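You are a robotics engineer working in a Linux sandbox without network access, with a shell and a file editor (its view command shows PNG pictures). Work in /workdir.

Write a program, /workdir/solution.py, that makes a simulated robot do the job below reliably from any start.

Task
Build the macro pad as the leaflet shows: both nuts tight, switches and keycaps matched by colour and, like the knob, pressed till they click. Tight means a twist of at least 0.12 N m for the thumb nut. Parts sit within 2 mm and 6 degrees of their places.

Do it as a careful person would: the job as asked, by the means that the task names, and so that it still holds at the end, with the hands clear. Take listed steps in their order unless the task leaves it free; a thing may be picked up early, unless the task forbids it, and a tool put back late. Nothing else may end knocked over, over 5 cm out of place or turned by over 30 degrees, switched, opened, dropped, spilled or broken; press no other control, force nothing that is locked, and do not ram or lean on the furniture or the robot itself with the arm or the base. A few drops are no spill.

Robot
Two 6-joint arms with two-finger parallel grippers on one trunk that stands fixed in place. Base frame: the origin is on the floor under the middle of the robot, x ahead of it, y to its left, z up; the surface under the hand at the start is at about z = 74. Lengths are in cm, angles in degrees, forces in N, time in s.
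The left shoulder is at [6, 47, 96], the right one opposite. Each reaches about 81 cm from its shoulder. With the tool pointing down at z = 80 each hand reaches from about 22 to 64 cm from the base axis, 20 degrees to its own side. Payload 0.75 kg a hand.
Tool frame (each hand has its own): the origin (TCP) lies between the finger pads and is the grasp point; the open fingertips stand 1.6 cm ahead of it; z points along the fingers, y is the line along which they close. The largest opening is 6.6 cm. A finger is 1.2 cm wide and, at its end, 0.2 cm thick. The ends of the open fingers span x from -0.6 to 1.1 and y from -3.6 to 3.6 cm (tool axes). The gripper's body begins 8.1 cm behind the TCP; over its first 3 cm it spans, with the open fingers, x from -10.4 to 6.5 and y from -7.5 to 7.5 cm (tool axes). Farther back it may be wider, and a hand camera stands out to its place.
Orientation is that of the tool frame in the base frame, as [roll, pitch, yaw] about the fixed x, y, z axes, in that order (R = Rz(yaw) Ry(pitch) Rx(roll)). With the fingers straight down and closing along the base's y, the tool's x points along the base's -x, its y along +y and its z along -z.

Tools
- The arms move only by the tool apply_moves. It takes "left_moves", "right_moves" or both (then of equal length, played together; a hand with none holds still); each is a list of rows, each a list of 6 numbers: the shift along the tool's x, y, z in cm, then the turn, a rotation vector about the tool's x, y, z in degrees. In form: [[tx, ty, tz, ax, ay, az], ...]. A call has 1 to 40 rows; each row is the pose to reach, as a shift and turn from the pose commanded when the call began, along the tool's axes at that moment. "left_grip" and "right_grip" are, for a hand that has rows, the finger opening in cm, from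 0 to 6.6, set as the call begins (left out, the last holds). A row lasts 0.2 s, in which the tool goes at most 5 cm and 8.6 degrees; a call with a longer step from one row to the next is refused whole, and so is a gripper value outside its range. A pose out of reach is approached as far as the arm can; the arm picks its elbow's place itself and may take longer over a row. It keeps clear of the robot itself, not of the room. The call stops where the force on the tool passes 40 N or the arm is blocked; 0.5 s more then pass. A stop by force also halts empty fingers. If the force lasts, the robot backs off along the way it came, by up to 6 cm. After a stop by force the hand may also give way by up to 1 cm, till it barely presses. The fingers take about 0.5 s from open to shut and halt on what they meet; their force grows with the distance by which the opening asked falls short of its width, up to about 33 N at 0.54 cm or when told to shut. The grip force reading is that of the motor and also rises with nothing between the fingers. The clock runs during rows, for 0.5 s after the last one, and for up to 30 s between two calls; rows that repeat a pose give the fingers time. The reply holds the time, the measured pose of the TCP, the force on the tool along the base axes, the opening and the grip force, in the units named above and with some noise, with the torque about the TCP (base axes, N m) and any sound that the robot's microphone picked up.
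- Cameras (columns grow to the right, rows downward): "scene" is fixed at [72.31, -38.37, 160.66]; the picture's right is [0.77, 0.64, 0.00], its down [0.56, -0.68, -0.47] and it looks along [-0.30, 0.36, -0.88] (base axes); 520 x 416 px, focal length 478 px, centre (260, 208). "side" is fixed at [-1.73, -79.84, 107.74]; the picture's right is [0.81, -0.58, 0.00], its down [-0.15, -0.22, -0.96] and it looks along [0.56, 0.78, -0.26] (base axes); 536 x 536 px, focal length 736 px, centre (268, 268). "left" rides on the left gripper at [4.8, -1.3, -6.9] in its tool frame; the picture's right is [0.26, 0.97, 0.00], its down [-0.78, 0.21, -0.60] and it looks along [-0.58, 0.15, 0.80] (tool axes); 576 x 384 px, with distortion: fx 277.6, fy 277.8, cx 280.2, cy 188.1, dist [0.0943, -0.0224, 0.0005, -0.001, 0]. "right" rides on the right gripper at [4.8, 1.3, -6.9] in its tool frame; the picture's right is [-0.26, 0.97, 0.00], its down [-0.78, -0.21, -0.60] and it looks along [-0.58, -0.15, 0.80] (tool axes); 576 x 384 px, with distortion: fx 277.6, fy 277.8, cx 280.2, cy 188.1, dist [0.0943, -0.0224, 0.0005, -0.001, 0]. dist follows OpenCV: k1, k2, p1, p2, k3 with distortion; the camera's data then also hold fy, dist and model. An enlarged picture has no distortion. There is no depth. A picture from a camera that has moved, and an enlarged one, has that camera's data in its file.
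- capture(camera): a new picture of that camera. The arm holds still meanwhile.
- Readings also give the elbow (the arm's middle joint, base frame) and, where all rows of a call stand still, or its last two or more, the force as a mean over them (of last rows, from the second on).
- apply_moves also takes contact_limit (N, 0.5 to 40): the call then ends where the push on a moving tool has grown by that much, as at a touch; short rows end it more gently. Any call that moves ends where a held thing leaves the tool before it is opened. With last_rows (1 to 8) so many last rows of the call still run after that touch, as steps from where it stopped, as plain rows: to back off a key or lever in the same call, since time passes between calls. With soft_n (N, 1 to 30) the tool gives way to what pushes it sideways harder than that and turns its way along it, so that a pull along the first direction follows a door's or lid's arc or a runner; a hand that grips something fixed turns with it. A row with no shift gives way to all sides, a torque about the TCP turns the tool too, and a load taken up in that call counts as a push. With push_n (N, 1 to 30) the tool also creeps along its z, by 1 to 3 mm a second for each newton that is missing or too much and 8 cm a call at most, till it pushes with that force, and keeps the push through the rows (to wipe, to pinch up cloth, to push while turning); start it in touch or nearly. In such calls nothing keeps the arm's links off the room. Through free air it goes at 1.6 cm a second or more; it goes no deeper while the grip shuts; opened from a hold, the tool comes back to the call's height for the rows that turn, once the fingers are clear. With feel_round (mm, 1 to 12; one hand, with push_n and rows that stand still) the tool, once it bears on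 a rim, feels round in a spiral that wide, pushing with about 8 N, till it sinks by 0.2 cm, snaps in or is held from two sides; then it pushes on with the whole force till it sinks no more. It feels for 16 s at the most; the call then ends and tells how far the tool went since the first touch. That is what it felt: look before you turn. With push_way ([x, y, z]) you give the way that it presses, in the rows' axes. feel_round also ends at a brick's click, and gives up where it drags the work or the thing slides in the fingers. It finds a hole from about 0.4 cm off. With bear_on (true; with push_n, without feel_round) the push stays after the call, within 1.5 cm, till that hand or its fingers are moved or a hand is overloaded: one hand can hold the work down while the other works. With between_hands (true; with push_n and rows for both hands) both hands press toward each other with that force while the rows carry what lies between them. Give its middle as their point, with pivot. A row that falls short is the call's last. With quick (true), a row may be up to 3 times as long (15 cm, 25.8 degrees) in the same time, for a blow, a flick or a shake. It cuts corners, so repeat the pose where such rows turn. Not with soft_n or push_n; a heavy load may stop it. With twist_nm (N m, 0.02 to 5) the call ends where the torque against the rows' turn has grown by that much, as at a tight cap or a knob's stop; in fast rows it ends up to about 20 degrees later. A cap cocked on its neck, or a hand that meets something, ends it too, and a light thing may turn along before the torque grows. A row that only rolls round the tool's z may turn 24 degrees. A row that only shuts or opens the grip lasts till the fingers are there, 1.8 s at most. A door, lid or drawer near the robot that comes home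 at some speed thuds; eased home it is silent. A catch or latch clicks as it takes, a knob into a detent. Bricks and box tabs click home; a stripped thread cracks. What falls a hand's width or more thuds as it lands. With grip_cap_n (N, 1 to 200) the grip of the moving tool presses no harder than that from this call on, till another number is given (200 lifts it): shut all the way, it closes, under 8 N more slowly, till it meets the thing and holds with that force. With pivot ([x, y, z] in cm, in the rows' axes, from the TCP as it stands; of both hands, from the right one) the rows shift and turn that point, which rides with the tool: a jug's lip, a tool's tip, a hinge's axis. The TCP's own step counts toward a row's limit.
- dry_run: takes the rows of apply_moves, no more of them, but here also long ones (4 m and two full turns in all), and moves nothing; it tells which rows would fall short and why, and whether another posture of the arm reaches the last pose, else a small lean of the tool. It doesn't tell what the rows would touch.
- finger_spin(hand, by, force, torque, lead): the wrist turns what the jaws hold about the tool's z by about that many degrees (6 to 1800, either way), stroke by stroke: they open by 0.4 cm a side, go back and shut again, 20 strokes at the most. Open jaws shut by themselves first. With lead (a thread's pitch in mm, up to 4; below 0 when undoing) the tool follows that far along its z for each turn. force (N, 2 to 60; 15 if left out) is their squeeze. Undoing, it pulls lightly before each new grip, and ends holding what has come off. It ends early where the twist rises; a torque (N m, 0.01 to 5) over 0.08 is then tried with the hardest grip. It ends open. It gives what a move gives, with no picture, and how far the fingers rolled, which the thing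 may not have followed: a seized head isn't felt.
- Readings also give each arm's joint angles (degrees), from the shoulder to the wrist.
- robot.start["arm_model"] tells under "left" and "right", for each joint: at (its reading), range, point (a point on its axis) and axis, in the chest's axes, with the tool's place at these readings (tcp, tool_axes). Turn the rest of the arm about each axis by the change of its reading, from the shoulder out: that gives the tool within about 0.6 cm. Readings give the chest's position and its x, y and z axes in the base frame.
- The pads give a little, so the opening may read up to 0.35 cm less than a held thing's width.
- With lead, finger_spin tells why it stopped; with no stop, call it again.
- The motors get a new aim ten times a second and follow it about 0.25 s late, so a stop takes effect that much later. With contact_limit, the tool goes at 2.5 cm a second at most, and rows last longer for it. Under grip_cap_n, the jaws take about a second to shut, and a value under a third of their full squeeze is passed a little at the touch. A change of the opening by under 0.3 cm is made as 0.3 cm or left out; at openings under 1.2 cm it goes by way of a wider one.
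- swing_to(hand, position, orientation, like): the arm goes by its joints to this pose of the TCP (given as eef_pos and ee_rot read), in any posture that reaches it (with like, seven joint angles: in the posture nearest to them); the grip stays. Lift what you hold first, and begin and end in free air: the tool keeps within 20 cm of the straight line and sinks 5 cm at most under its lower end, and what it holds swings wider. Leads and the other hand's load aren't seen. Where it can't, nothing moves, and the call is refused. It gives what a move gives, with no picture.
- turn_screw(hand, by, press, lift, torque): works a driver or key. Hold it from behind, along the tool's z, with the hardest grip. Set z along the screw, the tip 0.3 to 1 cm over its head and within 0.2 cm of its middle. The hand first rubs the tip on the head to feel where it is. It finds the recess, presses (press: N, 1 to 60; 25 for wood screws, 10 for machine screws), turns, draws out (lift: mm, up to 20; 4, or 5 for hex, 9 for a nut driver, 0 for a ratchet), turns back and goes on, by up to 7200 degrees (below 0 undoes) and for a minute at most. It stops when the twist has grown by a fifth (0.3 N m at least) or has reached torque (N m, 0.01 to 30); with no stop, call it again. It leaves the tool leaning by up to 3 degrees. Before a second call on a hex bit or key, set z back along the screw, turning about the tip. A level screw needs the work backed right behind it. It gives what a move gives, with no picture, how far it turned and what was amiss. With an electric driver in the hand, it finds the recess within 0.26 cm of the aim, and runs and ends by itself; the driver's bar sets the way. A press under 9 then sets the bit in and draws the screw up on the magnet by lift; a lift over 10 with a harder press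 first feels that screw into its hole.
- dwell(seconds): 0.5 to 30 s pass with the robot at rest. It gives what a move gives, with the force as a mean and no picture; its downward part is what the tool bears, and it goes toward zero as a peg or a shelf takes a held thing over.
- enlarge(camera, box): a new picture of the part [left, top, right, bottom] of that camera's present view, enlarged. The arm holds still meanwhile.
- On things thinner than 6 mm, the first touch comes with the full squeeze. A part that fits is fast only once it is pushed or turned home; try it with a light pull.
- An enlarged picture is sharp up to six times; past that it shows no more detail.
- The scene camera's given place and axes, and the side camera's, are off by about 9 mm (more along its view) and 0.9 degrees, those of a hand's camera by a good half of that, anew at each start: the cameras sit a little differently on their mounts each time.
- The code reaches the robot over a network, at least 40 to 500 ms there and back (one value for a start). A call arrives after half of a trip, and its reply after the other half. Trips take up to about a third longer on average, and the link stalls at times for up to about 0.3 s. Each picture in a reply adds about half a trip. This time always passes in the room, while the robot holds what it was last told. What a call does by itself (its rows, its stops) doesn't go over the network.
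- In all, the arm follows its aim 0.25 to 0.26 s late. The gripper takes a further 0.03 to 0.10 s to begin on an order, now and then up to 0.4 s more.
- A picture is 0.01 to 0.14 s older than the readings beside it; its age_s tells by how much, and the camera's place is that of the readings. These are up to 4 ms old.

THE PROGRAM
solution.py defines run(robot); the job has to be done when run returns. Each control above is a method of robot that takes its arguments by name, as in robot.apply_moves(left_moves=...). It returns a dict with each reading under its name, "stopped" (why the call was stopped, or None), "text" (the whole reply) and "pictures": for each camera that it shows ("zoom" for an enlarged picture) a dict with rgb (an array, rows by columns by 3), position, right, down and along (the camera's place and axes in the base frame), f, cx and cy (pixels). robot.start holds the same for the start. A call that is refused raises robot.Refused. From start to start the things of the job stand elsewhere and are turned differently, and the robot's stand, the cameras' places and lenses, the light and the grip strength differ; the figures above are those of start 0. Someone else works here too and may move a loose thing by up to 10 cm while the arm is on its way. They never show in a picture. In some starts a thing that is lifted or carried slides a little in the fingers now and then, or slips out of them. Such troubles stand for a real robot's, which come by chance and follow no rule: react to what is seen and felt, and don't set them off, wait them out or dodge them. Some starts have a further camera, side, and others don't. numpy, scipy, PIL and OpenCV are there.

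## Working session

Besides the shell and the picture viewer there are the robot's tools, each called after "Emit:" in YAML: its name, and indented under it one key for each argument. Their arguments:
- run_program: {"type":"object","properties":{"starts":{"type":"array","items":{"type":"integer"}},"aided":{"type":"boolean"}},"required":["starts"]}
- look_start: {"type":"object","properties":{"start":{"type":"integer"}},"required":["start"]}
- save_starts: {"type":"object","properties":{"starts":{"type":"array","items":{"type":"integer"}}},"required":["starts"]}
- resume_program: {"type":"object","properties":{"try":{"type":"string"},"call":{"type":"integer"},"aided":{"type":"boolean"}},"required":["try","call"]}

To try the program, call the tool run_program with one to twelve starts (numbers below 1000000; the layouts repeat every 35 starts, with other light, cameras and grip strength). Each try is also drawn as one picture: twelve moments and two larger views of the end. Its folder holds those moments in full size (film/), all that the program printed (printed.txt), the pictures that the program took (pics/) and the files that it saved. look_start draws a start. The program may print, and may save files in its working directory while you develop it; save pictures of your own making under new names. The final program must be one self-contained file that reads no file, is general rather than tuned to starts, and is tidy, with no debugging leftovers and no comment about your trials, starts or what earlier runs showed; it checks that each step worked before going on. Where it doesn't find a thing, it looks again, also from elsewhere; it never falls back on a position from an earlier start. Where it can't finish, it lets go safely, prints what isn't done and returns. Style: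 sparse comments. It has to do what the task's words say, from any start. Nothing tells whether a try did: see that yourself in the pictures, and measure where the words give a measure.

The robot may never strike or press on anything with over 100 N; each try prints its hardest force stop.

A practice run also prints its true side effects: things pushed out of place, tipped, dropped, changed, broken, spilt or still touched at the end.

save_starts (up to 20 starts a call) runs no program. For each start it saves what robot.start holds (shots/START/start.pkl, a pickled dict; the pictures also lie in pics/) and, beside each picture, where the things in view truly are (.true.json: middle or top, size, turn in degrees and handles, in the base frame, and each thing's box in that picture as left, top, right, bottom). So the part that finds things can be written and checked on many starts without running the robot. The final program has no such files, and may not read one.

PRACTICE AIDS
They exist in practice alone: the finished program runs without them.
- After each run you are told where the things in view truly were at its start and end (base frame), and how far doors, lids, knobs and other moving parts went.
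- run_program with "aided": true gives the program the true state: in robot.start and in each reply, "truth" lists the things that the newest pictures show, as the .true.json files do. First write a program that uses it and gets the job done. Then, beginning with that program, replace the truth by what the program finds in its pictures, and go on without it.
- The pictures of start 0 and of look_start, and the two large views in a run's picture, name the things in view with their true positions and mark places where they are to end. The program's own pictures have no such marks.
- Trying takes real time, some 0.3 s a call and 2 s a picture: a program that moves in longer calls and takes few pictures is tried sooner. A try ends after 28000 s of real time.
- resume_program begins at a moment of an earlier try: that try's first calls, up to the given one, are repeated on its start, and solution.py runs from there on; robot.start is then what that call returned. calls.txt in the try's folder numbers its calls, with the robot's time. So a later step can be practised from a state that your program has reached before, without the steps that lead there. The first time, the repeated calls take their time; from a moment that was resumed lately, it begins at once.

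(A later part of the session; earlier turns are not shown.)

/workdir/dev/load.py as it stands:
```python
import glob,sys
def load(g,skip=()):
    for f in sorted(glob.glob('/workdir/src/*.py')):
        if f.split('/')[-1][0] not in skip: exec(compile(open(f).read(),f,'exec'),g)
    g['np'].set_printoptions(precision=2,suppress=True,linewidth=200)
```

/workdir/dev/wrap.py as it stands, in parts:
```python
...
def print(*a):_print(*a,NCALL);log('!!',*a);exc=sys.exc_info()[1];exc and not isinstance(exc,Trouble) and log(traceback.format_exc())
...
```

```bash
cd /workdir && cat src/j_build.py dev/driver.py; ls dev tools runs | head -120
```

```text
# ---------------------------------------------------------------- building the pad

ORDER = ('yellow', 'orange', 'red', 'pink', 'purple', 'blue', 'green')
# Height of a part's foot when it is home; above that, where it first meets the pad and where it rests when entered.
FITS = {'board': (FLOOR, 0.6, 0.0), 'plate': (RIM, 1.5, 0.0), 'nut': (DECK, 1.0, 0.5),
        'switch': (RIM, 0.5, 0.12), 'cap': (RIM + 1.15, 0.35, 0.12), 'knob': (FLOOR + 1.27, 1.3, 0.12)}
STROKE, TIGHT = (140, -115), 0.175
PROBES = np.r_[0, 0, 0.08 * HEADINGS[[0, 8, 4, 12]], 0.15 * HEADINGS[[2, 10, 6, 14]]]


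class Job(Tower):
    def offer(self, seat):
        """Enter the held part into its seat."""
        arm, thing = self.builder, self.held
        _, entry, rest = FITS[thing.kind]
        home = self.placings(thing.kind, thing.grasp, seat)[0]
        for attempt, probe in enumerate(PROBES):
            if attempt % 4 == 0:
                above = lifted(self.pad.pose @ home @ inv(thing.grasp), entry + 3)
                asides = [(x, y, 0) for y in (7.5, -8.5) for x in (0, 3, -3)] * (thing.kind in LARGE)
                self.travel(arm, next((above @ frame(p) for p in asides if self.usable(arm, above @ frame(p))), above))
                self.gauge()
                if not self.sight_pad(View(arm, apply(self.pad.pose, home[:3, 3]), 24 if thing.kind in LARGE else 12)):
                    raise Trouble('the pad is not where it was')
                if thing.kind in LARGE:
                    self.check(arm.slide(above))
            pose, point = frame((probe.real, probe.imag, 0)) @ self.pad.pose @ home @ inv(thing.grasp), thing.grasp[:3, 3]
            self.check(arm.slide(lifted(pose, entry + 0.35), pace=1.0))
            arm.settle(lifted(pose, entry + 0.3), point, 0.08)
            height = arm.sink(lifted(pose, rest - 0.15), point) + rest - 0.15
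            if height < (entry + rest) / 2 + 0.1 * (thing.kind == 'nut'):
                return
        raise Trouble(f'the {thing} does not enter its place')

    def hover(self, seat, height):
        """Stand the empty hand over a seat, its fingers closing across the rows of keys."""
        grasp = inv(tips(height * UP))
        pose = self.pad.pose @ self.placings('cap', grasp, seat)[0] @ inv(grasp)
        self.travel(self.builder, lifted(pose, 3.5), 3.0)
        return inv(self.pad.pose) @ pose

    def judge(self, view, base, kind, seat, heights):
        spread = (0.2, 0.2, 0.3, 5, 5, 3) if kind in LARGE else (0.03, 0.03, 0.5, 2, 2, 2)
        found = max((fit(view, SHAPES[kind], base @ lifted(seat, h), spread, 0.15, [(self.pad.shape, base)], spacing=3)
                     for h in heights), key=lambda f: f.score)
        return found.score, gap(base @ seat, found.pose)

    def inspect(self, kind, seat, heights=(0.0,)):
        """How high a part stands over its seat, seen in one picture with the pad; None if it is not there."""
        view = View(self.builder, apply(self.pad.pose, seat[:3, 3] + 0.5 * UP), 22 if kind in LARGE else 11)
        pad = self.sight_pad(view, blockers=[(SHAPES[kind], view.local(self.pad.pose @ lifted(seat, heights[-1] / 2)))])
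        if pad is None:
            raise Trouble('the pad is not where it was')
        score, off = self.judge(view, pad.pose, kind, seat, heights)
        square_in = norm(off[:2]) < 0.16 and off[2] > -0.25 and norm(off[3:5]) < (2.5 if kind in LARGE else 6)
        return off[2] if square_in and score > (0.45 if self.builder.clicked else 0.55) else None

    def mount(self, kind, seat):
        self.pad.shape = self.pad.shape.joined(SHAPES[kind], seat, kind != 'plate')
        self.world.move(self.pad, self.pad.pose)
        self.missing = None

    def begin(self, again, seat, height):
        """Have the pad within reach; after a trouble, look for it first and stand the hand over the seat."""
        if again:
            self.check_pad()
        self.bring_pad()
        if again:
            self.hover(seat, height)

    def lay(self, again, kind):
        arm, seat = self.builder, frame(FITS[kind][0] * UP)
        self.begin(again, seat, 4)
        height = self.inspect(kind, seat) if again else None
        if height is None or height > 0.3:
            thing = self.fetch(kind, None, seat)
            self.hints.append(thing.spot)
            self.offer(seat)
            self.let_go(0.7)
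            self.loose.append(thing)
            self.check(arm.slide(lifted(arm.tool(), 4)))
            height = self.inspect(kind, seat)
            if height is None or height > 0.3:
                raise Trouble(f'the {kind} does not lie flat in its place')
        self.loose = [t for t in self.loose if t.kind != kind]
        self.mount(kind, seat)
        self.stage += 1

    def stroke(self, seat, height):
        """Grip the nut and turn it clockwise for one stroke; whether it is tight."""
        arm, centre = self.builder, apply(self.pad.pose, seat[:3, 3] + (max(height, 0) + HOLDS['nut'][0]) * UP)

        def at(angle, above=0.0):
            return tips(centre + above * UP, arm.bearing(centre) + angle)

        def angle_now():
            return wrap(yaw_of(arm.tool() @ DOWN) - arm.bearing(centre))

        if arm.tool()[2, 3] > at(0, 1.5)[2, 3]:
            self.travel(arm, at(STROKE[0], 2), 2.8)
            self.check(arm.slide(at(STROKE[0], 0.3), pace=0.6))
        else:
            way_back = STROKE[0] - angle_now()
            self.check(arm.follow([arm.solve(at(STROKE[0] - way_back * (1 - s), 0.2)) for s in easing(way_back / 18)], quick=True))
        arm.settle(at(STROKE[0], 0.2), side=0.13, height=0.3)
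        arm.sink(at(STROKE[0]), near=0.15)
        arm.stay(0, 2)
        if abs(arm.reading('width') - HOLDS['nut'][1]) > 0.22:
            raise Trouble('the nut is not between the fingers')
        guard = {'twist_nm': 0.12} if height < 0.22 else {}
        reply = arm.play([arm.solve(at(a)) for a in np.linspace(*STROKE, 34)[1:]], loaded=True, **guard)
        twists = [0.0, 0.0]
        if arm.reading('width') > 1 and (reply['stopped'] or height < 0.1 and arm.reading('ft_torque')[2] > 0.11):
            for angle in np.arange(angle_now(), -163, -5)[1:9]:
                self.check(arm.play([arm.solve(at(angle))], hold=2, loaded=True))
                twists.append(arm.reading('ft_torque')[2])
                if sorted(twists)[-2] > TIGHT + 0.04:
                    break
        arm.stay(2.8, 2)
        return np.mean(sorted(twists)[-2:]) > TIGHT

    def screw(self, again, end):
        arm, seat, heights = self.builder, frame((*STUDS[end], DECK)), (0, 0.25, 0.5, 0.75)
        self.begin(again, seat, 1)
        if not again or self.inspect('nut', seat, heights) is None:
            self.fetch('nut', None, seat)
            self.offer(seat)
            self.let_go(1.0)
        tight = False
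        for _ in range(8):
            height = self.inspect('nut', seat, heights)
            if height is None:
                self.lose('nut', None, planar(apply(self.pad.pose, seat[:3, 3])))
                raise Trouble('the nut is not on its stud')
            if tight and height < 0.14:
                self.nuts[end] = True
                return self.mount('nut', seat)
            tight = any(self.stroke(seat, height - 0.057 * k) for k in range(3))
            self.check(arm.slide(lifted(arm.tool(), 3.5)))
        raise Trouble('the nut does not run down')

    def press(self, limit):
        """Bear down harder and harder till it clicks."""
        arm, top = self.builder, self.builder.tool()[2, 3]
        for _ in range(10):
            if arm.clicked or arm.reading('wrist_force')[2] > limit or top - arm.tool()[2, 3] > 0.6 or arm.lean(5)['stopped']:
                break

    def press_top(self, kind, seat, height):
        arm = self.builder
        local = self.hover(seat, height + (1.15 if kind == 'switch' else SHAPES[kind].points[:, 2].max()))
        self.inspect(kind, seat, (height,))
        pose = self.pad.pose @ local
        self.check(arm.slide(lifted(pose, 0.8), pace=1.0, grip=0.65))
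        arm.settle(lifted(pose, 0.7), side=0.08)
        arm.sink(lifted(pose, -0.3))
        self.press(30)
        arm.play([arm.joints()])
        self.check(arm.slide(lifted(pose, 3), pace=1.0))
        arm.stay(3.0, 2)

    def click(self, again, kind, colour, place):
        arm, seat, heights = self.builder, frame((*place, FITS[kind][0])), (0, 0.2, 0.4)
        self.begin(again, seat, 1)
        if not again or self.inspect(kind, seat, heights) is None:
            self.fetch(kind, colour, seat)
            arm.clicked = False
            self.offer(seat)
            self.press(22)
            self.let_go()
        for presses in range(4):
            height = self.inspect(kind, seat, heights)
            if height is None:
                self.lose(kind, colour, planar(apply(self.pad.pose, seat[:3, 3])))
                raise Trouble(f'the {kind} is not in its place')
            if height < 0.2 and (arm.clicked or presses > 1):
                return self.mount(kind, seat)
            self.press_top(kind, seat, height)
        raise Trouble(f'the {kind} does not click home')

    def lose(self, kind, colour, spot):
        self.missing = kind, colour
        self.hints.append(spot)

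    def recover(self):
        """Empty the hands and raise them."""
        thing, arm = self.held, self.holder
        if thing is not None and arm.reading('width') < 0.6:
            self.held = None
            self.world.move(thing, arm.tool() @ thing.grasp)
            self.loose += [thing] * (thing.kind in LARGE)
            self.lose(thing.kind, thing.colour, thing.spot)
        for arm in self.arms:
            if not arm.parked:
                arm.play([arm.joints()])
                if self.held is None and arm.reading('width') < 2.5:
                    arm.stay(2.6, 2)
                arm.slide(lifted(arm.tool(), np.clip(TABLE + 9 - arm.tool()[2, 3], 0.5, 4)), pace=1.0)
        if self.held is not None:
            goal = self.free_pose(self.holder, thing, thing.grasp)
            if goal is None:
                raise Trouble(f'there is no room to put the {thing} down')
            self.put_down(goal)

    def steps(self):
        yield 'finding the parts', self.find_all
        yield 'the board', self.lay, 'board'
        yield 'the plate', self.lay, 'plate'
        for end in (0, 1):
            yield f'nut {end + 1}', self.screw, end
        for kind in ('switch', 'cap'):
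            for colour in ORDER:
                yield f'the {colour} {kind}', self.click, kind, colour, SEATS[colour]
        yield 'the knob', self.click, 'knob', None, ENCODER

    def persist(self, name, action, *arguments):
        self.builder.clicked = False
        for attempt in range(6):
            try:
                if attempt:
                    self.recover()
                action(attempt > 0, *arguments)
                return True
            except Exception as trouble:
                print(f'{name}: {str(trouble).splitlines()[0][:90]}')
        return False

    def withdraw(self):
        """Let go of everything and take the hands away."""
        for action in (self.recover, self.release, *(functools.partial(self.park, arm) for arm in self.arms)):
            try:
                action()
            except Exception as trouble:
                print(f'withdrawing: {trouble}')

    def release(self):
        if self.held is not None:
            arm = self.holder
            arm.sink(lifted(arm.tool(), -3))
            self.let_go()


def run(robot):
    job = Job(robot)
    steps = list(job.steps())
    while steps and job.persist(*steps[0]):
        steps.pop(0)
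    job.withdraw()
    print('Not done: ' + ', '.join(step[0] for step in steps) if steps else 'The macro pad is built.')
import sys; sys.path.insert(0,'/workdir/dev')
from load import load; load(globals()); exec(open('/workdir/dev/wrap.py').read())
trace(Job,'take','put_down','tow','find_large','survey','offer','persist','recover','press_top','stroke','press')
def run(robot):
    drive(Job(robot))
dev:
__pycache__
cal1.pkl
driver.py
exp.py
geo1.pkl
kin.py
lib.py
load.py
replay.py
shapecls.py
survey_rec.py
wrap.py

runs:
017_start3
018_start3
019_start3
020_start3
021_start3
022_start3
023_start3
024_start3
025_start3
026_start0
026_start3
027_start36
027_start37
027_start39
027_start40
027_start41
027_start42
027_start43
027_start44
027_start45
027_start46
027_start47
027_start48
028_start0
029_start3
030_start0
030_start3
030_start7
031_start0
031_start3
031_start7
032_start3
032_start4
033_start0
033_start1
033_start15
033_start2
033_start4
033_start5
033_start6
033_start8
034_start70
034_start71
034_start72
034_start73
034_start74
034_start75
034_start76
034_start77
034_start78
034_start79
034_start80
034_start81
035_start70
035_start76
035_start78
035_start79
035_start81

tools:
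build.py
cal1.py
cal2.py
cal3.py
cal4.py
cal5.py
col1.py
col2.py
col3.py
col4.py
col5.py
det1.py
det2.py
f1.py
fr1.py
fr2.py
geo.py
geo1.py
geo2.py
geo3.py
mont.py
mos.py
rect.py
sub.py
sv.py
t1.py
```

```bash
cd /workdir && cat dev/wrap.py dev/load.py tools/sub.py tools/build.py; ls runs/034_start79 runs/034_start79/pics | head -40; df -h /workdir | tail -1
```

```text
# dev wrapper: logging, overlays, snapshots. exec after load(globals())
import pickle,os,re,time,types,traceback
NAMES={'macro pad case':'case','circuit board':'board','switch plate':'plate','thumb nut':'nut','pad switch':'switch','pad keycap':'cap'}
NCALL=[0];DEPTH=[0];os.makedirs('ov',exist_ok=True);T0=time.time()
CAP=[1900]
class Cap(BaseException):pass
def log(*a):open('log.txt','a').write(' '.join(str(x) for x in a)+'\n')
def draw(pic,items,name=None,s=1):
    im=cv2.resize(pic.rgb[...,::-1],None,fx=s,fy=s,interpolation=cv2.INTER_CUBIC)
    for shape,pose in items:
        P,_,_=outline(pic,shape,pose,7,[i for i in items if i[0] is not shape])
        for u in (pic.project(apply(pose,P))+0.5)*s-0.5: cv2.circle(im,tuple(int(x*16) for x in u),12,(0,0,255),-1,cv2.LINE_AA,4)
    if name:cv2.imwrite(name,im)
    return im
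def txt(r,h='left'):
    keep=[l for l in r['text'].split('\n') if not l.startswith(('left_','right_','chest','time')) and 'joints allow' not in l]
    return f"{r[h+'_eef_pos']} F{r[h+'_wrist_force']} Tz{r[h+'_ft_torque'][2]} w{r[h+'_width']} g{r[h+'_gripper_force']} "+' / '.join(k[:90] for k in keep)
_call=Arm.call
def call(s,name,**k):
    if NCALL[0]>CAP[0]:raise Cap()
    r=_call(s,name,**k);NCALL[0]+=1
    a=' '.join(f'{x}={y:.2f}' if isinstance(y,float) else f'{x}={y}' if not x.endswith('_moves') else f'{len(y)}r' for x,y in k.items()).replace(s.hand+'_','')
    log(f"{NCALL[0]} {s.state['time']:.0f}s {s.hand[0]} {name[:5]} {a}",'-> '+txt({**s.state,**r},s.hand) if name!='enlarge' else '')
    return r
Arm.call=call
def kind_of(shape):return next((k for k,v in SHAPES.items() if v is shape),'pad')
def hook(name):
    f=globals()[name]
    def g(pic,*a,**k):
        DEPTH[0]+=1
        try:r=f(pic,*a,**k)
        finally:DEPTH[0]-=1
        if DEPTH[0]==0:
            if name=='identify':sh,best,P=SHAPES[r[0]],r[1],pic.local(frame(a[0]))
            else:sh,best,P=a[0],(r[0] if name=='search' else r),(a[1][0] if name=='search' else a[1])
            log('     ',name,kind_of(sh),round(best.score,2),best.count,gap(P,best.pose),tint_of(pic,r[0],best.pose) if name=='identify' and r[0] in PAINTED else '')
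            pic.items={**getattr(pic,'items',{}),id(sh):(sh,best.pose)}
            if not hasattr(pic,'n'):pic.n=NCALL[0]
            draw(pic,list(pic.items.values()),f'ov/{pic.n}.jpg')
        return r
    globals()[name]=g
for n in('fit','search','identify'):hook(n)
def quiet(f):
    def g(*a,**k):
        DEPTH[0]+=1
        try:return f(*a,**k)
        finally:DEPTH[0]-=1
    return g
_efe=quiet(end_for_end)
def end_for_end(*a):
    r=_efe(*a);log('      ENDS',round(r,3));return r
Finder.scan=quiet(Finder.scan)
def trace(cls,*names,show=lambda r:r):
    for name in names:
        def make(f,name):
            def g(s,*a,**k):
                d=[str(x) if isinstance(x,(Thing,str,int,complex)) else x.hand if isinstance(x,Arm) else f'way({x.arm.hand} a{x.angle} s{x.skew} l{x.lean} o{x.opening:.1f} c{getattr(x,"cost",0):.1f} {None if x.goal is None else x.goal[:2,3]})' if isinstance(x,Way) else '' for x in a]
                log('>>',name,*d,f'[{time.time()-T0:.0f}]');r=f(s,*a,**k);log('<<',name,r if isinstance(r,(bool,float,str,Thing,np.ndarray,np.bool_)) else '');return r
            return g
        setattr(cls,name,make(getattr(cls,name),name))
def register():
    m=sys.modules.setdefault('snap',types.ModuleType('snap'))
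    for c in list(globals().values()):
        if isinstance(c,type) and c.__name__ in('Arm','World','Thing','Shape','View','Picture','Fit','Job','Way'):c.__module__='snap';setattr(m,c.__name__,c)
def dump(job,name):
    register();rb=job.builder.robot
    for a in job.arms:a.robot=None
    st={x:job.state.pop(x) for x in('pictures','truth') if x in job.state}
    pickle.dump((job,NCALL[0]),open(name,'wb'))
    for a in job.arms:a.robot=rb
    job.state.update(st)
def restore(name,robot):
    register();job,NCALL[0]=pickle.load(open(name,'rb'))
    for a in job.arms:a.robot=robot
    job.state.update(robot.start)
    for t in job.things()+[s[2] for s in job.world.sightings if s[2] is not None]:
        t.spread=PROPPED if t.spread[2]>1 else RESTING if np.array_equal(t.spread,RESTING) else t.spread
        if t is not job.pad:t.shape=SHAPES[t.kind]
    return job
def listing(job):
    log('things',' | '.join(f'{t} {t.place[:2].round(1)} {yaw_of(t.pose):.0f} {t.score:.2f}' for t in job.things()),'leaflet',job.leaflet)

_judge=quiet(Job.judge)
def judge(s,view,base,kind,seat,heights):
    r=_judge(s,view,base,kind,seat,heights);log('   INSPECT',kind,round(r[0],2),r[1],'clicked'*s.builder.clicked)
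    draw(view,[(s.pad.shape,base),(SHAPES[kind],base@seat@step(r[1]))],f'ov/{NCALL[0]}.jpg');return r
Job.judge=judge
_offer=Job.offer;SEAT=[None]
def offer(s,seat):SEAT[0]=seat;return _offer(s,seat)
Job.offer=offer
_sp=Job.sight_pad
def sight_pad(s,view,*a,**k):
    r=_sp(s,view,*a,**k)
    if r and s.held is not None and s.held.kind not in LARGE and SEAT[0] is not None:
        b=view.blockers;view.blockers=b+[(s.held.shape,inv(view.arm.mount())@s.held.grasp)]
        e=_judge(s,view,r.pose,s.held.kind,SEAT[0],(0,.2,.4));view.blockers=b;log('      EMPTY',s.held.kind,round(e[0],2),e[1])
    return r
Job.sight_pad=sight_pad
_sink=Arm.sink
def sink(s,pose,point=(PAD_X,0,TIP_Z),**k):
    r=_sink(s,pose,point,**k);log('      sink',round(r,2),*s.miss(pose,point));return r
Arm.sink=sink
_print=print
def print(*a):_print(*a,NCALL);log('!!',*a);exc=sys.exc_info()[1];exc and not isinstance(exc,Trouble) and log(traceback.format_exc())
def drive(job,first=0,last=99):
    try:
        for k,a in list(enumerate(job.steps()))[first:last]:
            if k:dump(job,f'{NCALL[0]}_s{k}.pkl')
            if not job.persist(*a):print('FAILED',a[0]);break
            if not k:listing(job)
        job.withdraw()
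    except Cap:print('CAP')
    print('end cpu',round(time.process_time()),'real',round(time.time()-T0))
import glob,sys
def load(g,skip=()):
    for f in sorted(glob.glob('/workdir/src/*.py')):
        if f.split('/')[-1][0] not in skip: exec(compile(open(f).read(),f,'exec'),g)
    g['np'].set_printoptions(precision=2,suppress=True,linewidth=200)
def sub(f,a,b):
    f={'a':'a_math','b':'b_shapes','c':'c_fit','d':'d_arm','e':'e_world','f':'f_move','g':'g_find','h':'h_handle','i':'i_build'}.get(f,f)
    f=f if '.' in f else f'/workdir/src/{f}.py'
    s=open(f).read();assert s.count(a)==1,(f,a[:60],s.count(a));open(f,'w').write(s.replace(a,b))
def swap(f,start,end,new):
    f={'a':'a_math','b':'b_shapes','c':'c_fit','d':'d_arm','e':'e_world','f':'f_move','g':'g_find','h':'h_handle','i':'i_build'}.get(f,f)
    f=f if '.' in f else f'/workdir/src/{f}.py'
    s=open(f).read();assert s.count(start)==1,(f,start,s.count(start));a=s.index(start);b=s.index(end,a+1) if end else len(s);open(f,'w').write(s[:a]+new+s[b:])
import glob,re
s='\n\n\n'.join(open(f).read().strip('\n') for f in sorted(glob.glob('/workdir/src/*.py')))+'\n'
assert 'log(' not in s.replace('np.log(','') and 'NCALL' not in s
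compile(s,'solution.py','exec');open('/workdir/solution.py','w').write(s);print(len(s.splitlines()),'lines; longest',max(map(len,s.splitlines())))
runs/034_start79:
127_s2.pkl
164_s3.pkl
262_s4.pkl
363_s5.pkl
407_s6.pkl
77_s1.pkl
calls.txt
film
film.png
log.txt
ov
pics
printed.txt
solution.py

runs/034_start79/pics:
000_left.json
000_left.png
000_right.json
000_right.png
000_scene.json
000_scene.png
000_side.json
000_side.png
004_zoom.json
004_zoom.png
006_zoom.json
006_zoom.png
010_zoom.json
010_zoom.png
012_zoom.json
012_zoom.png
015_zoom.json
015_zoom.png
017_zoom.json
017_zoom.png
020_zoom.json
020_zoom.png
022_zoom.json
/dev/vda        252G  5.1G   77G   7% /
```

```bash
cd /workdir && for s in 70 71 72 73 74 75 76 77 78 79 80 81; do echo "== $s"; grep -h -E "EMPTY|ENDS" runs/034_start$s/log.txt | cut -c1-170 | head -14; done 2>/dev/null | head -120
```

```text
== 70
      ENDS 0.024
      ENDS -0.047
      ENDS -0.031
      ENDS -0.022
      ENDS -0.025
      ENDS -0.021
      ENDS -0.013
      EMPTY nut 0.12 [ 0.   -0.01 -0.01 -0.33 -1.04  0.05]
      EMPTY nut 0.16 [-0.   -0.   -0.2  -0.43  0.3  -0.04]
== 71
      ENDS 0.03
      ENDS -0.043
      ENDS -0.026
      ENDS -0.022
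      ENDS -0.022
      ENDS -0.029
      EMPTY nut 0.1 [-0.01 -0.01  0.79  0.51  0.16  0.36]
      EMPTY nut 0.14 [-0.   -0.01 -0.11  0.36 -1.07  0.04]
      EMPTY switch 0.36 [ 0.    0.   -0.18  1.26  3.22  0.01]
      EMPTY switch 0.47 [-0.01  0.01 -0.33  1.01  0.17 -0.38]
      EMPTY switch 0.46 [-0.01  0.01 -0.25  1.13 -0.07 -0.23]
      EMPTY switch 0.37 [ 0.   -0.02 -0.34  0.97  0.71 -1.03]
      EMPTY switch 0.47 [-0.01  0.01 -0.28  0.87 -0.43 -0.09]
      EMPTY switch 0.45 [-0.02  0.   -0.18  1.15  3.97  0.18]
== 72
      ENDS 0.028
      ENDS -0.046
      ENDS -0.028
      ENDS -0.018
      ENDS -0.023
      ENDS -0.029
      EMPTY nut 0.14 [ 0.01  0.01  0.84 -0.65  1.15 -0.36]
      EMPTY nut 0.13 [ 0.    0.01  0.69 -1.05  0.33 -0.24]
      EMPTY switch 0.46 [-0.01 -0.02 -0.41 -0.18 -1.49  0.75]
      EMPTY switch 0.45 [-0.02  0.01 -0.13 -0.54 -2.09  0.72]
      EMPTY switch 0.53 [ 0.    0.01 -0.17 -0.16 -3.9   0.59]
      EMPTY switch 0.39 [-0.02  0.02 -0.09  1.23 -3.09 -0.18]
      EMPTY switch 0.41 [-0.01 -0.01 -0.41 -0.11 -3.1   0.57]
      EMPTY switch 0.52 [ 0.   -0.01 -0.34 -0.86 -0.25  0.36]
== 73
      ENDS 0.022
      ENDS -0.042
      ENDS -0.021
      ENDS -0.024
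      ENDS -0.024
      ENDS -0.025
      EMPTY nut 0.13 [ 0.01 -0.01  0.    0.43  1.6  -0.19]
      EMPTY nut 0.13 [-0.01  0.01  0.64 -0.92 -0.78 -0.09]
      EMPTY switch 0.41 [-0.   -0.01 -0.25 -0.25  1.39  0.26]
      EMPTY switch 0.51 [ 0.   -0.01 -0.27 -0.17 -0.16  0.69]
      EMPTY switch 0.54 [-0.03 -0.02 -0.24 -0.99  0.45  0.14]
      EMPTY switch 0.42 [ 0.01 -0.01 -0.32 -1.31  1.48  0.34]
      EMPTY switch 0.42 [ 0.01 -0.02 -0.17 -0.24  0.62  0.27]
      EMPTY switch 0.35 [ 0.04 -0.02 -0.05 -0.52  0.35  0.38]
== 74
      ENDS 0.033
      ENDS -0.049
      ENDS -0.021
      ENDS -0.014
      ENDS -0.024
      ENDS -0.028
      EMPTY nut 0.14 [ 0.   -0.    0.11  0.26  0.51 -0.07]
      EMPTY nut 0.2 [-0.   -0.   -0.11  1.17  0.73 -0.06]
      EMPTY switch 0.4 [ 0.01  0.02  0.06 -0.42 -0.8   0.27]
      EMPTY switch 0.43 [ 0.02 -0.02 -0.12 -2.08  1.84  0.17]
      EMPTY switch 0.45 [ 0.   -0.02 -0.32 -1.28  0.97 -0.2 ]
      EMPTY switch 0.38 [ 0.01  0.02  0.07 -0.12 -0.83  0.08]
      EMPTY switch 0.44 [-0.    0.   -0.34  0.23  1.43 -0.45]
      EMPTY switch 0.4 [ 0.   -0.02 -0.24 -1.08  0.44 -0.68]
== 75
      ENDS 0.03
      ENDS -0.053
      ENDS -0.031
      ENDS -0.022
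      ENDS -0.03
      ENDS -0.035
      EMPTY nut 0.15 [ 0.03  0.02  0.52 -1.95  1.21  0.08]
      EMPTY nut 0.13 [ 0.06 -0.    0.54 -0.85  2.52 -0.49]
      EMPTY switch 0.41 [ 0.02 -0.01 -0.17 -0.63  2.16 -0.82]
      EMPTY switch 0.44 [-0.02 -0.02 -0.21 -1.37 -0.9  -0.42]
      EMPTY switch 0.51 [-0.03 -0.02 -0.25 -0.67  0.36  0.01]
      EMPTY switch 0.45 [ 0.   -0.02 -0.18 -0.05  2.35 -0.17]
      EMPTY switch 0.36 [-0.02  0.02 -0.02  0.83  1.84  0.83]
      EMPTY switch 0.49 [-0.03 -0.02 -0.26 -1.14  0.66 -0.29]
== 76
      ENDS 0.026
      ENDS -0.048
      ENDS -0.022
      ENDS -0.023
      ENDS -0.023
      ENDS -0.028
      EMPTY nut 0.12 [-0.01  0.01  0.61 -1.37 -0.35 -0.04]
      EMPTY nut 0.13 [-0.    0.   -0.16 -0.88 -0.22  0.02]
      ENDS -0.075
      EMPTY switch 0.4 [-0.02  0.01 -0.14  1.89 -1.91 -0.14]
      EMPTY switch 0.4 [-0.02  0.02 -0.18  0.38 -2.21 -0.26]
      EMPTY switch 0.5 [-0.02 -0.01 -0.17 -2.19 -1.51  0.2 ]
      EMPTY switch 0.4 [-0.01  0.   -0.34  1.4  -1.44 -0.34]
      EMPTY switch 0.43 [-0.   -0.   -0.33 -0.8  -0.41  0.33]
== 77
      ENDS 0.024
      ENDS -0.046
      ENDS -0.019
      ENDS -0.02
      ENDS -0.021
      ENDS -0.026
== 78
      ENDS 0.026
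      ENDS -0.043
      ENDS -0.033
      ENDS -0.018
      ENDS -0.023
      ENDS -0.017
      EMPTY nut 0.1 [-0.02 -0.    0.76  0.91 -1.44  0.05]
      EMPTY nut 0.1 [-0.02 -0.    0.66  0.7  -1.08 -0.01]
      EMPTY nut 0.17 [ 0.03 -0.02  0.75  1.37  0.99 -0.07]
      EMPTY switch 0.41 [ 0.01  0.   -0.45 -1.28  2.7   0.07]
      EMPTY switch 0.42 [ 0.   -0.   -0.37 -0.85  1.52  0.47]
      EMPTY switch 0.47 [-0.   -0.   -0.3  -0.41  0.19 -0.07]
```

```bash
cd /workdir && python - <<'E'
import glob,re,numpy as np,collections
D=collections.defaultdict(list)
for f in glob.glob('runs/034_*/log.txt'):
    for l in open(f):
        m=re.match(r'\s*(EMPTY|INSPECT) (\w+) ([\d.]+) \[(.*)\](.*)',l)
        if m:D[m[1],m[2],m[5].strip()].append([float(m[3])]+[float(x) for x in m[4].split()])
np.set_printoptions(precision=2,suppress=True,linewidth=200)
for k in sorted(D):
    a=np.array(D[k]);print(k,len(a),'score',np.percentile(a[:,0],[0,5,50,95,100]),'z',np.percentile(a[:,3],[0,5,50,95,100]),'tilt',np.percentile(np.hypot(a[:,4],a[:,5]),[50,95,100]))
E
cat runs/034_start79/printed.txt | head -20; sed -n '/^407 /,/^425 /p' runs/034_start79/log.txt | cut -c1-230
```

```text
('EMPTY', 'cap', '') 53 score [0.33 0.36 0.55 0.64 0.67] z [-0.43 -0.34 -0.05  0.06  0.09] tilt [3.88 4.94 5.88]
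('EMPTY', 'knob', '') 5 score [0.23 0.24 0.26 0.35 0.36] z [0.12 0.14 0.22 0.37 0.39] tilt [1.9  4.06 4.39]
('EMPTY', 'nut', '') 23 score [0.1  0.1  0.13 0.2  0.2 ] z [-0.2  -0.16  0.43  0.79  0.84] tilt [1.29 2.49 2.66]
('EMPTY', 'switch', '') 61 score [0.35 0.36 0.43 0.51 0.54] z [-0.45 -0.38 -0.22  0.09  0.2 ] tilt [1.41 3.46 4.13]
('INSPECT', 'board', '') 17 score [0.24 0.24 0.82 0.91 0.91] z [0.1  0.12 0.15 0.36 0.37] tilt [0.61 2.2  2.53]
('INSPECT', 'cap', '') 8 score [0.28 0.28 0.35 0.66 0.67] z [-0.16 -0.14  0.23  0.51  0.51] tilt [1.83 5.73 6.77]
('INSPECT', 'cap', 'clicked') 41 score [0.6  0.61 0.68 0.85 0.87] z [-0.02  0.    0.07  0.11  0.19] tilt [1.38 2.52 2.87]
('INSPECT', 'knob', '') 7 score [0.21 0.21 0.55 0.73 0.74] z [0.09 0.1  0.18 0.19 0.2 ] tilt [1.1  1.87 2.02]
('INSPECT', 'knob', 'clicked') 5 score [0.58 0.6  0.75 0.76 0.76] z [-0.06 -0.05  0.01  0.03  0.03] tilt [0.54 1.33 1.51]
('INSPECT', 'nut', '') 89 score [0.74 0.75 0.81 0.86 0.87] z [-0.09 -0.07  0.22  0.5   0.55] tilt [0.54 1.3  1.36]
('INSPECT', 'plate', '') 14 score [0.22 0.25 0.96 0.97 0.98] z [-0.1  -0.06  0.05  0.09  0.1 ] tilt [0.48 1.79 2.54]
('INSPECT', 'switch', '') 35 score [0.36 0.41 0.47 0.69 0.71] z [-0.39 -0.38 -0.29  0.07  0.11] tilt [0.97 2.   2.19]
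('INSPECT', 'switch', 'clicked') 58 score [0.62 0.64 0.7  0.77 0.79] z [-0.08 -0.07 -0.04 -0.01  0.1 ] tilt [0.43 1.01 1.49]
the orange switch: stopped in row 12 (right hand): the held thing left the tool; the commanded pose is now th [417]
the orange switch: no orange switch is to be found [672]
the orange switch: no orange switch is to be found [914]
the orange switch: no orange switch is to be found [1156]
the orange switch: no orange switch is to be found [1398]
the orange switch: no orange switch is to be found [1640]
FAILED the orange switch [1640]
end cpu 129 real 3058 [1644]
407 946s l enlar camera=left box=[176, 52, 402, 203] 
      search pad 0.94 578 [-0.01  0.01 -0.    0.03  0.02  0.03] 
      fit pad 0.94 958 [-0.    0.    0.    0.01  0.01  0.  ] 
   INSPECT switch 0.66 [ 0.03 -0.01 -0.04 -0.91  0.01 -0.16] clicked
<< persist True
>> persist the orange switch  switch orange  [1053]
>> take orange switch way(right a0 s0 l0 o2.8 c0.4 [30.  2.]) [1053]
408 954s l apply 25r -> [25.65, 39.74, 98.13] F[3.2, -2.7, 1.3] Tz-0.02 w2.38 g0.0 
409 958s r apply 18r grip=2.83 -> [39.5, -16.94, 80.5] F[-3.2, -2.7, 1.6] Tz0.07 w2.86 g0.0 
410 958s r enlar camera=right box=[204, 49, 365, 156] 
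      identify switch 0.76 398 [-0.04 -0.03 -0.05 -0.22  0.6   6.47] [ 0.49 -0.83]
411 962s r apply 11r -> [39.58, -16.93, 76.57] F[1.7, 0.9, 1.8] Tz-0.06 w2.86 g0.1 
412 964s r apply 2r -> [39.48, -17.01, 76.57] F[-0.5, 1.2, -0.4] Tz-0.05 w2.86 g0.1 
413 965s r apply 2r -> [39.42, -17.06, 76.32] F[-0.4, -0.9, 2.1] Tz-0.04 w2.86 g0.1 
414 966s r apply 2r -> [39.39, -17.09, 76.11] F[-0.8, 0.0, 1.8] Tz0.04 w2.86 g0.1 
      sink 0.0 [-0.02  0.06 -0.  ] [-0.21 -0.53  0.05]
415 968s r apply 3r grip=0.00 -> [39.37, -17.12, 76.08] F[-3.6, -1.4, 3.6] Tz-0.1 w1.43 g33.0 
416 970s r apply 5r -> [39.36, -17.17, 78.98] F[-0.7, -0.3, -3.1] Tz-0.03 w1.43 g32.9 
<< take True
>> put_down  [1069]
417 974s r apply 15r -> [31.88, 0.42, 79.03] F[0.0, 0.3, 0.3] Tz0.0 w0.0 g26.0 heard: thud / stopped in row 12 (right hand): the held thing left the tool; the commanded pose is now th
!! the orange switch: stopped in row 12 (right hand): the held thing left the tool; the commanded pose is now th
>> recover [1074]
418 975s r apply 1r -> [31.93, 0.39, 79.03] F[2.1, 5.8, -2.4] Tz0.05 w0.0 g25.7 
419 977s r apply 2r grip=2.60 -> [31.93, 0.31, 78.9] F[3.7, 7.3, -1.4] Tz0.03 w2.58 g0.1 
420 979s r apply 7r -> [31.94, 0.2, 83.05] F[0.9, -0.3, -2.8] Tz0.03 w2.58 g0.0 
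<< recover 
421 985s r apply 24r -> [26.55, -40.25, 98.42] F[2.5, 1.8, 1.4] Tz0.0 w2.58 g0.0 
422 989s l apply 18r grip=6.60 -> [42.24, 10.65, 91.47] F[-4.3, 4.9, -0.8] Tz0.08 w6.6 g0.0 
423 989s l enlar camera=left box=[131, 0, 436, 203] 
      search pad 0.84 890 [-0.02 -0.   -0.01 -0.02  0.32 16.  ] 
      fit pad 0.84 1480 [-0.   -0.    0.    0.01  0.05  0.  ] 
424 994s l apply 15r grip=3.00 -> [43.87, 10.74, 82.08] F[0.8, -1.0, 1.5] Tz0.09 w2.99 g0.1 
425 994s l enlar camera=left box=[177, 38, 397, 185] 
```

```bash
cd /workdir && python - <<'E'
import glob,re,numpy as np,collections
np.set_printoptions(precision=2,suppress=True,linewidth=200)
for f in sorted(glob.glob('runs/034_*/log.txt')):
    cur=None;D=collections.defaultdict(list);ino=False;pt=[]
    for l in open(f):
        if l.startswith('>> persist'):cur=' '.join(l.split()[2:5])
        if l.startswith('>> offer'):ino=True
        if l.startswith('<< offer') or l.startswith('!!'):ino=False
        if l.startswith('>> press_top'):pt.append(cur)
        if ino and 'sink' in l:
            k=next((k for k in('switch','cap','knob','nut','board','plate') if k in cur),'?');D[k].append(round(float(l.split()[1])-0.15,2))
    print(f[5:16],{k:v for k,v in D.items() if k in('switch','cap','knob')},pt)
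E
```

```text
034_start70 {} []
034_start71 {'switch': [-0.08, -0.07, -0.08, -0.07, 0.11, -0.05, -0.06], 'cap': [0.01, 0.01, 0.1, 0.05, 0.02, 0.02, 0.01], 'knob': [1.18, 0.04]} []
034_start72 {'switch': [0.24, 0.35, -0.04, -0.06, -0.07, 0.25, 0.22, 0.32, 0.31, -0.04, -0.06, -0.06, -0.05], 'cap': [0.25, 0.11, 0.02, 0.01, 0.03, 0.11, 0.13, 0.12, 0.11, 0.13, 0.05], 'knob': [0.02]} []
034_start73 {'switch': [-0.08, -0.07, -0.07, -0.06, -0.09, -0.08, -0.09], 'cap': [0.01, 0.0, 0.09, 0.02, 0.12, 0.1, -0.01, 0.1], 'knob': [-0.02]} ['the orange switch', 'the red switch', 'the purple switch', 'the knob knob']
034_start74 {'switch': [-0.06, 0.2, -0.07, 0.23, 0.32, 0.24, -0.06, -0.07, -0.06, -0.07, -0.07], 'cap': [0.13, 0.04, 0.0, 0.11, 0.14, 0.05, 0.01, 0.01, 0.26, 0.04], 'knob': [-0.06]} []
034_start75 {'switch': [-0.07, -0.03, 0.32, 0.23, 0.25, 0.29, 0.31, -0.08, -0.07, 0.2, -0.07, 0.3, 0.32, 0.31, -0.04, -0.08], 'cap': [0.11, 0.03, 0.07, 0.05, 0.11, 0.01, 0.08], 'knob': [0.0]} ['the blue switch', 'the knob knob']
034_start76 {'switch': [-0.07, 0.33, -0.06, 0.23, -0.06, -0.07, -0.07]} []
034_start77 {} []
034_start78 {'switch': [-0.04, -0.02, 0.02, 0.25, 0.22, -0.05]} []
034_start79 {'switch': [-0.06]} []
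034_start80 {'switch': [0.24, 0.3, 0.19, 0.32, 0.32, 0.33, 0.34, -0.08, 0.3, -0.08, -0.09, -0.03, -0.08, -0.12, -0.08], 'cap': [0.02, 0.05, 0.08, 0.05, 0.02, 0.07, 0.13, 0.36, 0.68, 0.65, 0.77, 0.76, 0.74, 0.65, 0.74, 0.72, 0.76, 0.76, 0.71, 0.66, 0.41, 0.39, 0.37, 0.38, 0.75, 0.72, 0.74, 0.7, 0.7, 0.68, 0.41, 0.39, 0.35, 0.33, 0.4, 0.42, 0.14, 0.13, 0.36, 0.12, 0.14, 0.17, 0.42, 0.15, -0.09]} ['the pink switch', 'the orange cap']
034_start81 {'switch': [-0.06, -0.07, -0.07, -0.09, 0.29, -0.11, -0.08]} []
```

```bash
cd /workdir && grep -n -A22 ">> press_top" runs/034_start72/log.txt | cut -c1-200 | head -80
```

```text
(no output)
```

```bash
cd /workdir && grep -n -E ">> (tow|take|persist|put_down)|things|search pad|search case" runs/034_start77/log.txt | cut -c1-260 | sed -n 1,40p; grep -n -B1 -A1 "identify knob" runs/034_start7[1-5]/log.txt | grep identify | cut -c1-150 | head -30
```

```text
1:>> persist finding the parts  [0]
5:      search pad 0.97 210 [-1.36  0.02  0.87 -0.08 -0.34 -0.04] 
8:      search pad 0.96 287 [-0.06  0.01  0.1  -0.01 -0.05  0.08] 
12:      search pad 0.97 216 [-1.07 -0.23  1.28  0.42 -0.09 -0.08] 
15:      search pad 0.95 276 [-0.05 -0.02  0.12  0.02  0.11 -0.1 ] 
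62:      search case 0.72 649 [-0.04  0.01 -1.96 -1.37  3.95 88.63] 
68:      search case 0.75 433 [ 0.28  0.41 -1.46  1.24 -1.23  5.75] 
72:      search case 0.68 789 [ 0.23  0.33 -1.22  0.33 -0.34  5.84] 
80:      search case 0.47 787 [ 1.   -1.15 -1.39 -1.29 -0.93  1.26] 
84:      search case 0.72 865 [-0.81  0.28 -1.04 -0.89 -0.05  6.34] 
88:      search case 0.74 583 [-0.66  0.45 -1.12 -0.01  0.14  6.05] 
192:things plate [53.5 31.1] -80 0.00 | board [40.8 16.3] 24 0.00 | pink switch [34.6 -5.8] 1 0.78 | orange switch [42.2 -8.5] 47 0.75 | red switch [41.  -4.6] 88 0.79 | green switch [38.2  3. ] 4 0.72 | nut [44.6 -3. ] -9 0.85 | nut [44.1  2.9] -1 0.81 | purp
193:>> persist the board  board [187]
194:>> take nut way(left a315 s0 l0 o3.1 c0.1 [32. 13.]) [187]
206:>> put_down  [206]
218:>> tow left   (-8.31491579260158+3.444150891285809j)  [219]
221:      search case 0.79 456 [ 0.05  0.07 -0.02  0.29 -0.32  0.23] 
235:      search case 0.7 608 [-0.24 -0.01 -0.07  0.22  0.18 19.3 ] 
238:>> take green switch way(left a270 s0 l0 o2.8 c0.3 [28.  3.]) [239]
252:>> put_down  [250]
270:>> tow left   (-12+1.4695761589768238e-15j)  [267]
273:      search case 0.61 780 [-0.   -0.02 -0.01  0.09  0.2   0.22] 
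290:      search case 0.66 713 [-1.13 -0.36 -0.07  0.25  0.46 23.21] 
293:>> take board way(left a0 s0 l14 o6.5 c13.6 None) [288]
312:      search case 0.74 553 [ 0.   -0.   -0.05  0.08  0.29 15.98] 
316:      search case 0.84 296 [-0.01  0.03  0.02  0.23  0.03  0.11] 
319:>> take board way(left a0 s0 l14 o6.5 c13.9 None) [310]
335:      search case 0.74 554 [ 0.01  0.01 -0.03  0.17  0.24 15.9 ] 
339:      search case 0.83 296 [-0.03 -0.01  0.01  0.19  0.06  0.08] 
342:>> take board way(left a180 s0 l-14 o6.5 c14.9 None) [326]
360:      search case 0.74 568 [-0.01  0.01 -0.02  0.09  0.26 15.94] 
364:      search case 0.84 296 [0.02 0.01 0.   0.22 0.01 0.09] 
367:>> take board way(left a0 s0 l14 o6.5 c14.4 None) [347]
385:      search case 0.74 561 [-0.04 -0.01 -0.02  0.1   0.27 15.92] 
389:      search case 0.84 295 [ 0.01  0.   -0.01  0.15  0.01  0.1 ] 
392:>> take board way(left a0 s0 l14 o6.5 c14.2 None) [365]
411:      search case 0.74 563 [ 0.02  0.01 -0.04  0.11  0.29 15.92] 
415:      search case 0.84 293 [-0.03  0.01  0.02  0.2   0.02  0.11] 
418:>> take board way(left a180 s0 l-14 o6.5 c14.5 None) [385]
runs/034_start71/log.txt:1479:      identify knob 0.65 283 [-0.05  0.01  0.06 -0.08  0.55 -0.58] 
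runs/034_start71/log.txt:1505:      identify knob 0.63 282 [-0.11 -0.03  0.15  0.18  0.47  0.2 ] 
runs/034_start72/log.txt:1719:      identify knob 0.72 280 [-0.1  -0.1   0.1   0.04  0.31 -1.76] 
runs/034_start72/log.txt:1750:      identify knob 0.7 281 [-0.05  0.06  0.09  0.19  0.38 -1.19] 
runs/034_start73/log.txt:1672:      identify knob 0.69 209 [-0.21 -0.08  0.19 -0.11  0.27 -5.52] 
runs/034_start73/log.txt:1704:      identify knob 0.52 277 [0.21 0.23 0.11 0.26 0.69 2.63] 
runs/034_start73/log.txt:1727:      identify knob 0.5 272 [-0.04 -0.02  0.1   0.31  0.6   2.34] 
runs/034_start73/log.txt:1792:      identify knob 0.54 277 [-0.02 -0.02  0.11  0.46  0.58 -0.48] 
runs/034_start73/log.txt:1803:      identify knob 0.52 274 [-0.1  -0.04  0.1   0.19  0.61  0.06] 
runs/034_start73/log.txt:1814:      identify knob 0.53 272 [-0.06 -0.05  0.11  0.26  0.7   1.  ] 
runs/034_start73/log.txt:1825:      identify knob 0.54 277 [-0.04 -0.02  0.08  0.09  0.71 -1.65] 
runs/034_start73/log.txt:1836:      identify knob 0.54 278 [-0.09 -0.06  0.11  0.1   0.56  2.72] 
runs/034_start73/log.txt:1861:      identify knob 0.53 278 [-0.09 -0.09  0.12  0.3   0.66  0.77] 
runs/034_start73/log.txt:1872:      identify knob 0.53 276 [-0.07 -0.08  0.11  0.25  0.67 -0.04] 
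runs/034_start73/log.txt:1883:      identify knob 0.53 277 [-0.07 -0.05  0.09  0.27  0.58  0.81] 
runs/034_start73/log.txt:1894:      identify knob 0.53 276 [-0.06 -0.04  0.14  0.38  0.52  0.4 ] 
runs/034_start73/log.txt:1905:      identify knob 0.54 278 [-0.11 -0.03  0.08  0.21  0.64  1.09] 
runs/034_start73/log.txt:1916:      identify knob 0.52 280 [-0.08 -0.07  0.1   0.28  0.65  1.3 ] 
runs/034_start73/log.txt:1927:      identify knob 0.52 279 [-0.11 -0.03  0.08  0.26  0.63  0.31] 
runs/034_start73/log.txt:1938:      identify knob 0.53 278 [-0.07 -0.04  0.11  0.15  0.48  1.03] 
runs/034_start73/log.txt:1963:      identify knob 0.52 278 [-0.1  -0.04  0.11  0.24  0.49  1.26] 
runs/034_start73/log.txt:1974:      identify knob 0.5 274 [-0.08 -0.07  0.07  0.16  0.57 -0.4 ] 
runs/034_start73/log.txt:1985:      identify knob 0.53 275 [-0.06 -0.06  0.09  0.3   0.7  -0.18] 
runs/034_start73/log.txt:1996:      identify knob 0.52 279 [-0.03 -0.07  0.1   0.14  0.53 -0.23] 
runs/034_start73/log.txt:2007:      identify knob 0.53 278 [-0.1  -0.04  0.1   0.32  0.44  1.62] 
runs/034_start73/log.txt:2018:      identify knob 0.52 274 [-0.05 -0.05  0.1   0.18  0.62  0.55] 
runs/034_start73/log.txt:2029:      identify knob 0.54 278 [-0.07 -0.06  0.1   0.07  0.62  0.37] 
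runs/034_start73/log.txt:2040:      identify knob 0.52 277 [-0.04 -0.09  0.11  0.03  0.6  -0.4 ] 
runs/034_start73/log.txt:2065:      identify knob 0.53 272 [-0.03 -0.08  0.11  0.1   0.68  1.67] 
runs/034_start73/log.txt:2076:      identify knob 0.51 276 [-0.05 -0.06  0.13  0.18  0.61 -2.39] 
```

```bash
cd /workdir && grep -n -E "^!!|>> take" runs/034_start70/log.txt | cut -c1-200 | head -30
```

```text
141:>> take nut way(left a315 s0 l0 o3.1 c0.0 [42.  9.]) [117]
251:>> take board way(left a180 s0 l0 o6.5 c0.9 None) [224]
304:>> take plate way(left a0 s0 l0 o6.6 c0.6 None) [283]
322:!! the plate: stopped in row 15 (left hand): the held thing left the tool; the commanded pose is now the
337:>> take plate way(left a0 s0 l0 o6.6 c0.1 None) [309]
361:>> take plate way(left a0 s0 l0 o6.6 c1.4 None) [315]
439:>> take nut way(right a45 s0 l0 o3.1 c0.0 [28.  1.]) [393]
464:>> take nut way(left a240 s0 l0 o3.1 c0.1 None) [420]
610:>> take nut way(left a0 s0 l0 o3.1 c0.1 None) [731]
755:>> take yellow switch way(right a0 s0 l0 o2.8 c0.3 [28.  1.]) [992]
781:>> take yellow switch way(left a270 s0 l0 o2.8 c0.4 None) [1017]
795:!! the yellow switch: stopped in row 5 (left hand): the held thing left the tool; the commanded pose is now the 
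840:>> take yellow switch way(right a180 s0 l14 o2.8 c2.3 [23. -1.]) [1063]
868:!! the yellow switch: the fingers do not get down beside the part
884:>> take yellow switch way(right a180 s0 l14 o2.8 c2.3 [23. -1.]) [1098]
912:!! the yellow switch: the fingers do not get down beside the part
927:>> take yellow switch way(right a180 s0 l14 o2.8 c2.3 [23. -1.]) [1132]
955:!! the yellow switch: the fingers do not get down beside the part
970:>> take yellow switch way(right a180 s0 l14 o2.8 c2.3 [23. -1.]) [1165]
998:!! the yellow switch: the fingers do not get down beside the part
1013:>> take yellow switch way(right a180 s0 l14 o2.8 c2.3 [23. -1.]) [1198]
1041:!! the yellow switch: the fingers do not get down beside the part
1043:!! FAILED the yellow switch
1050:!! end cpu 23 real 1227
```

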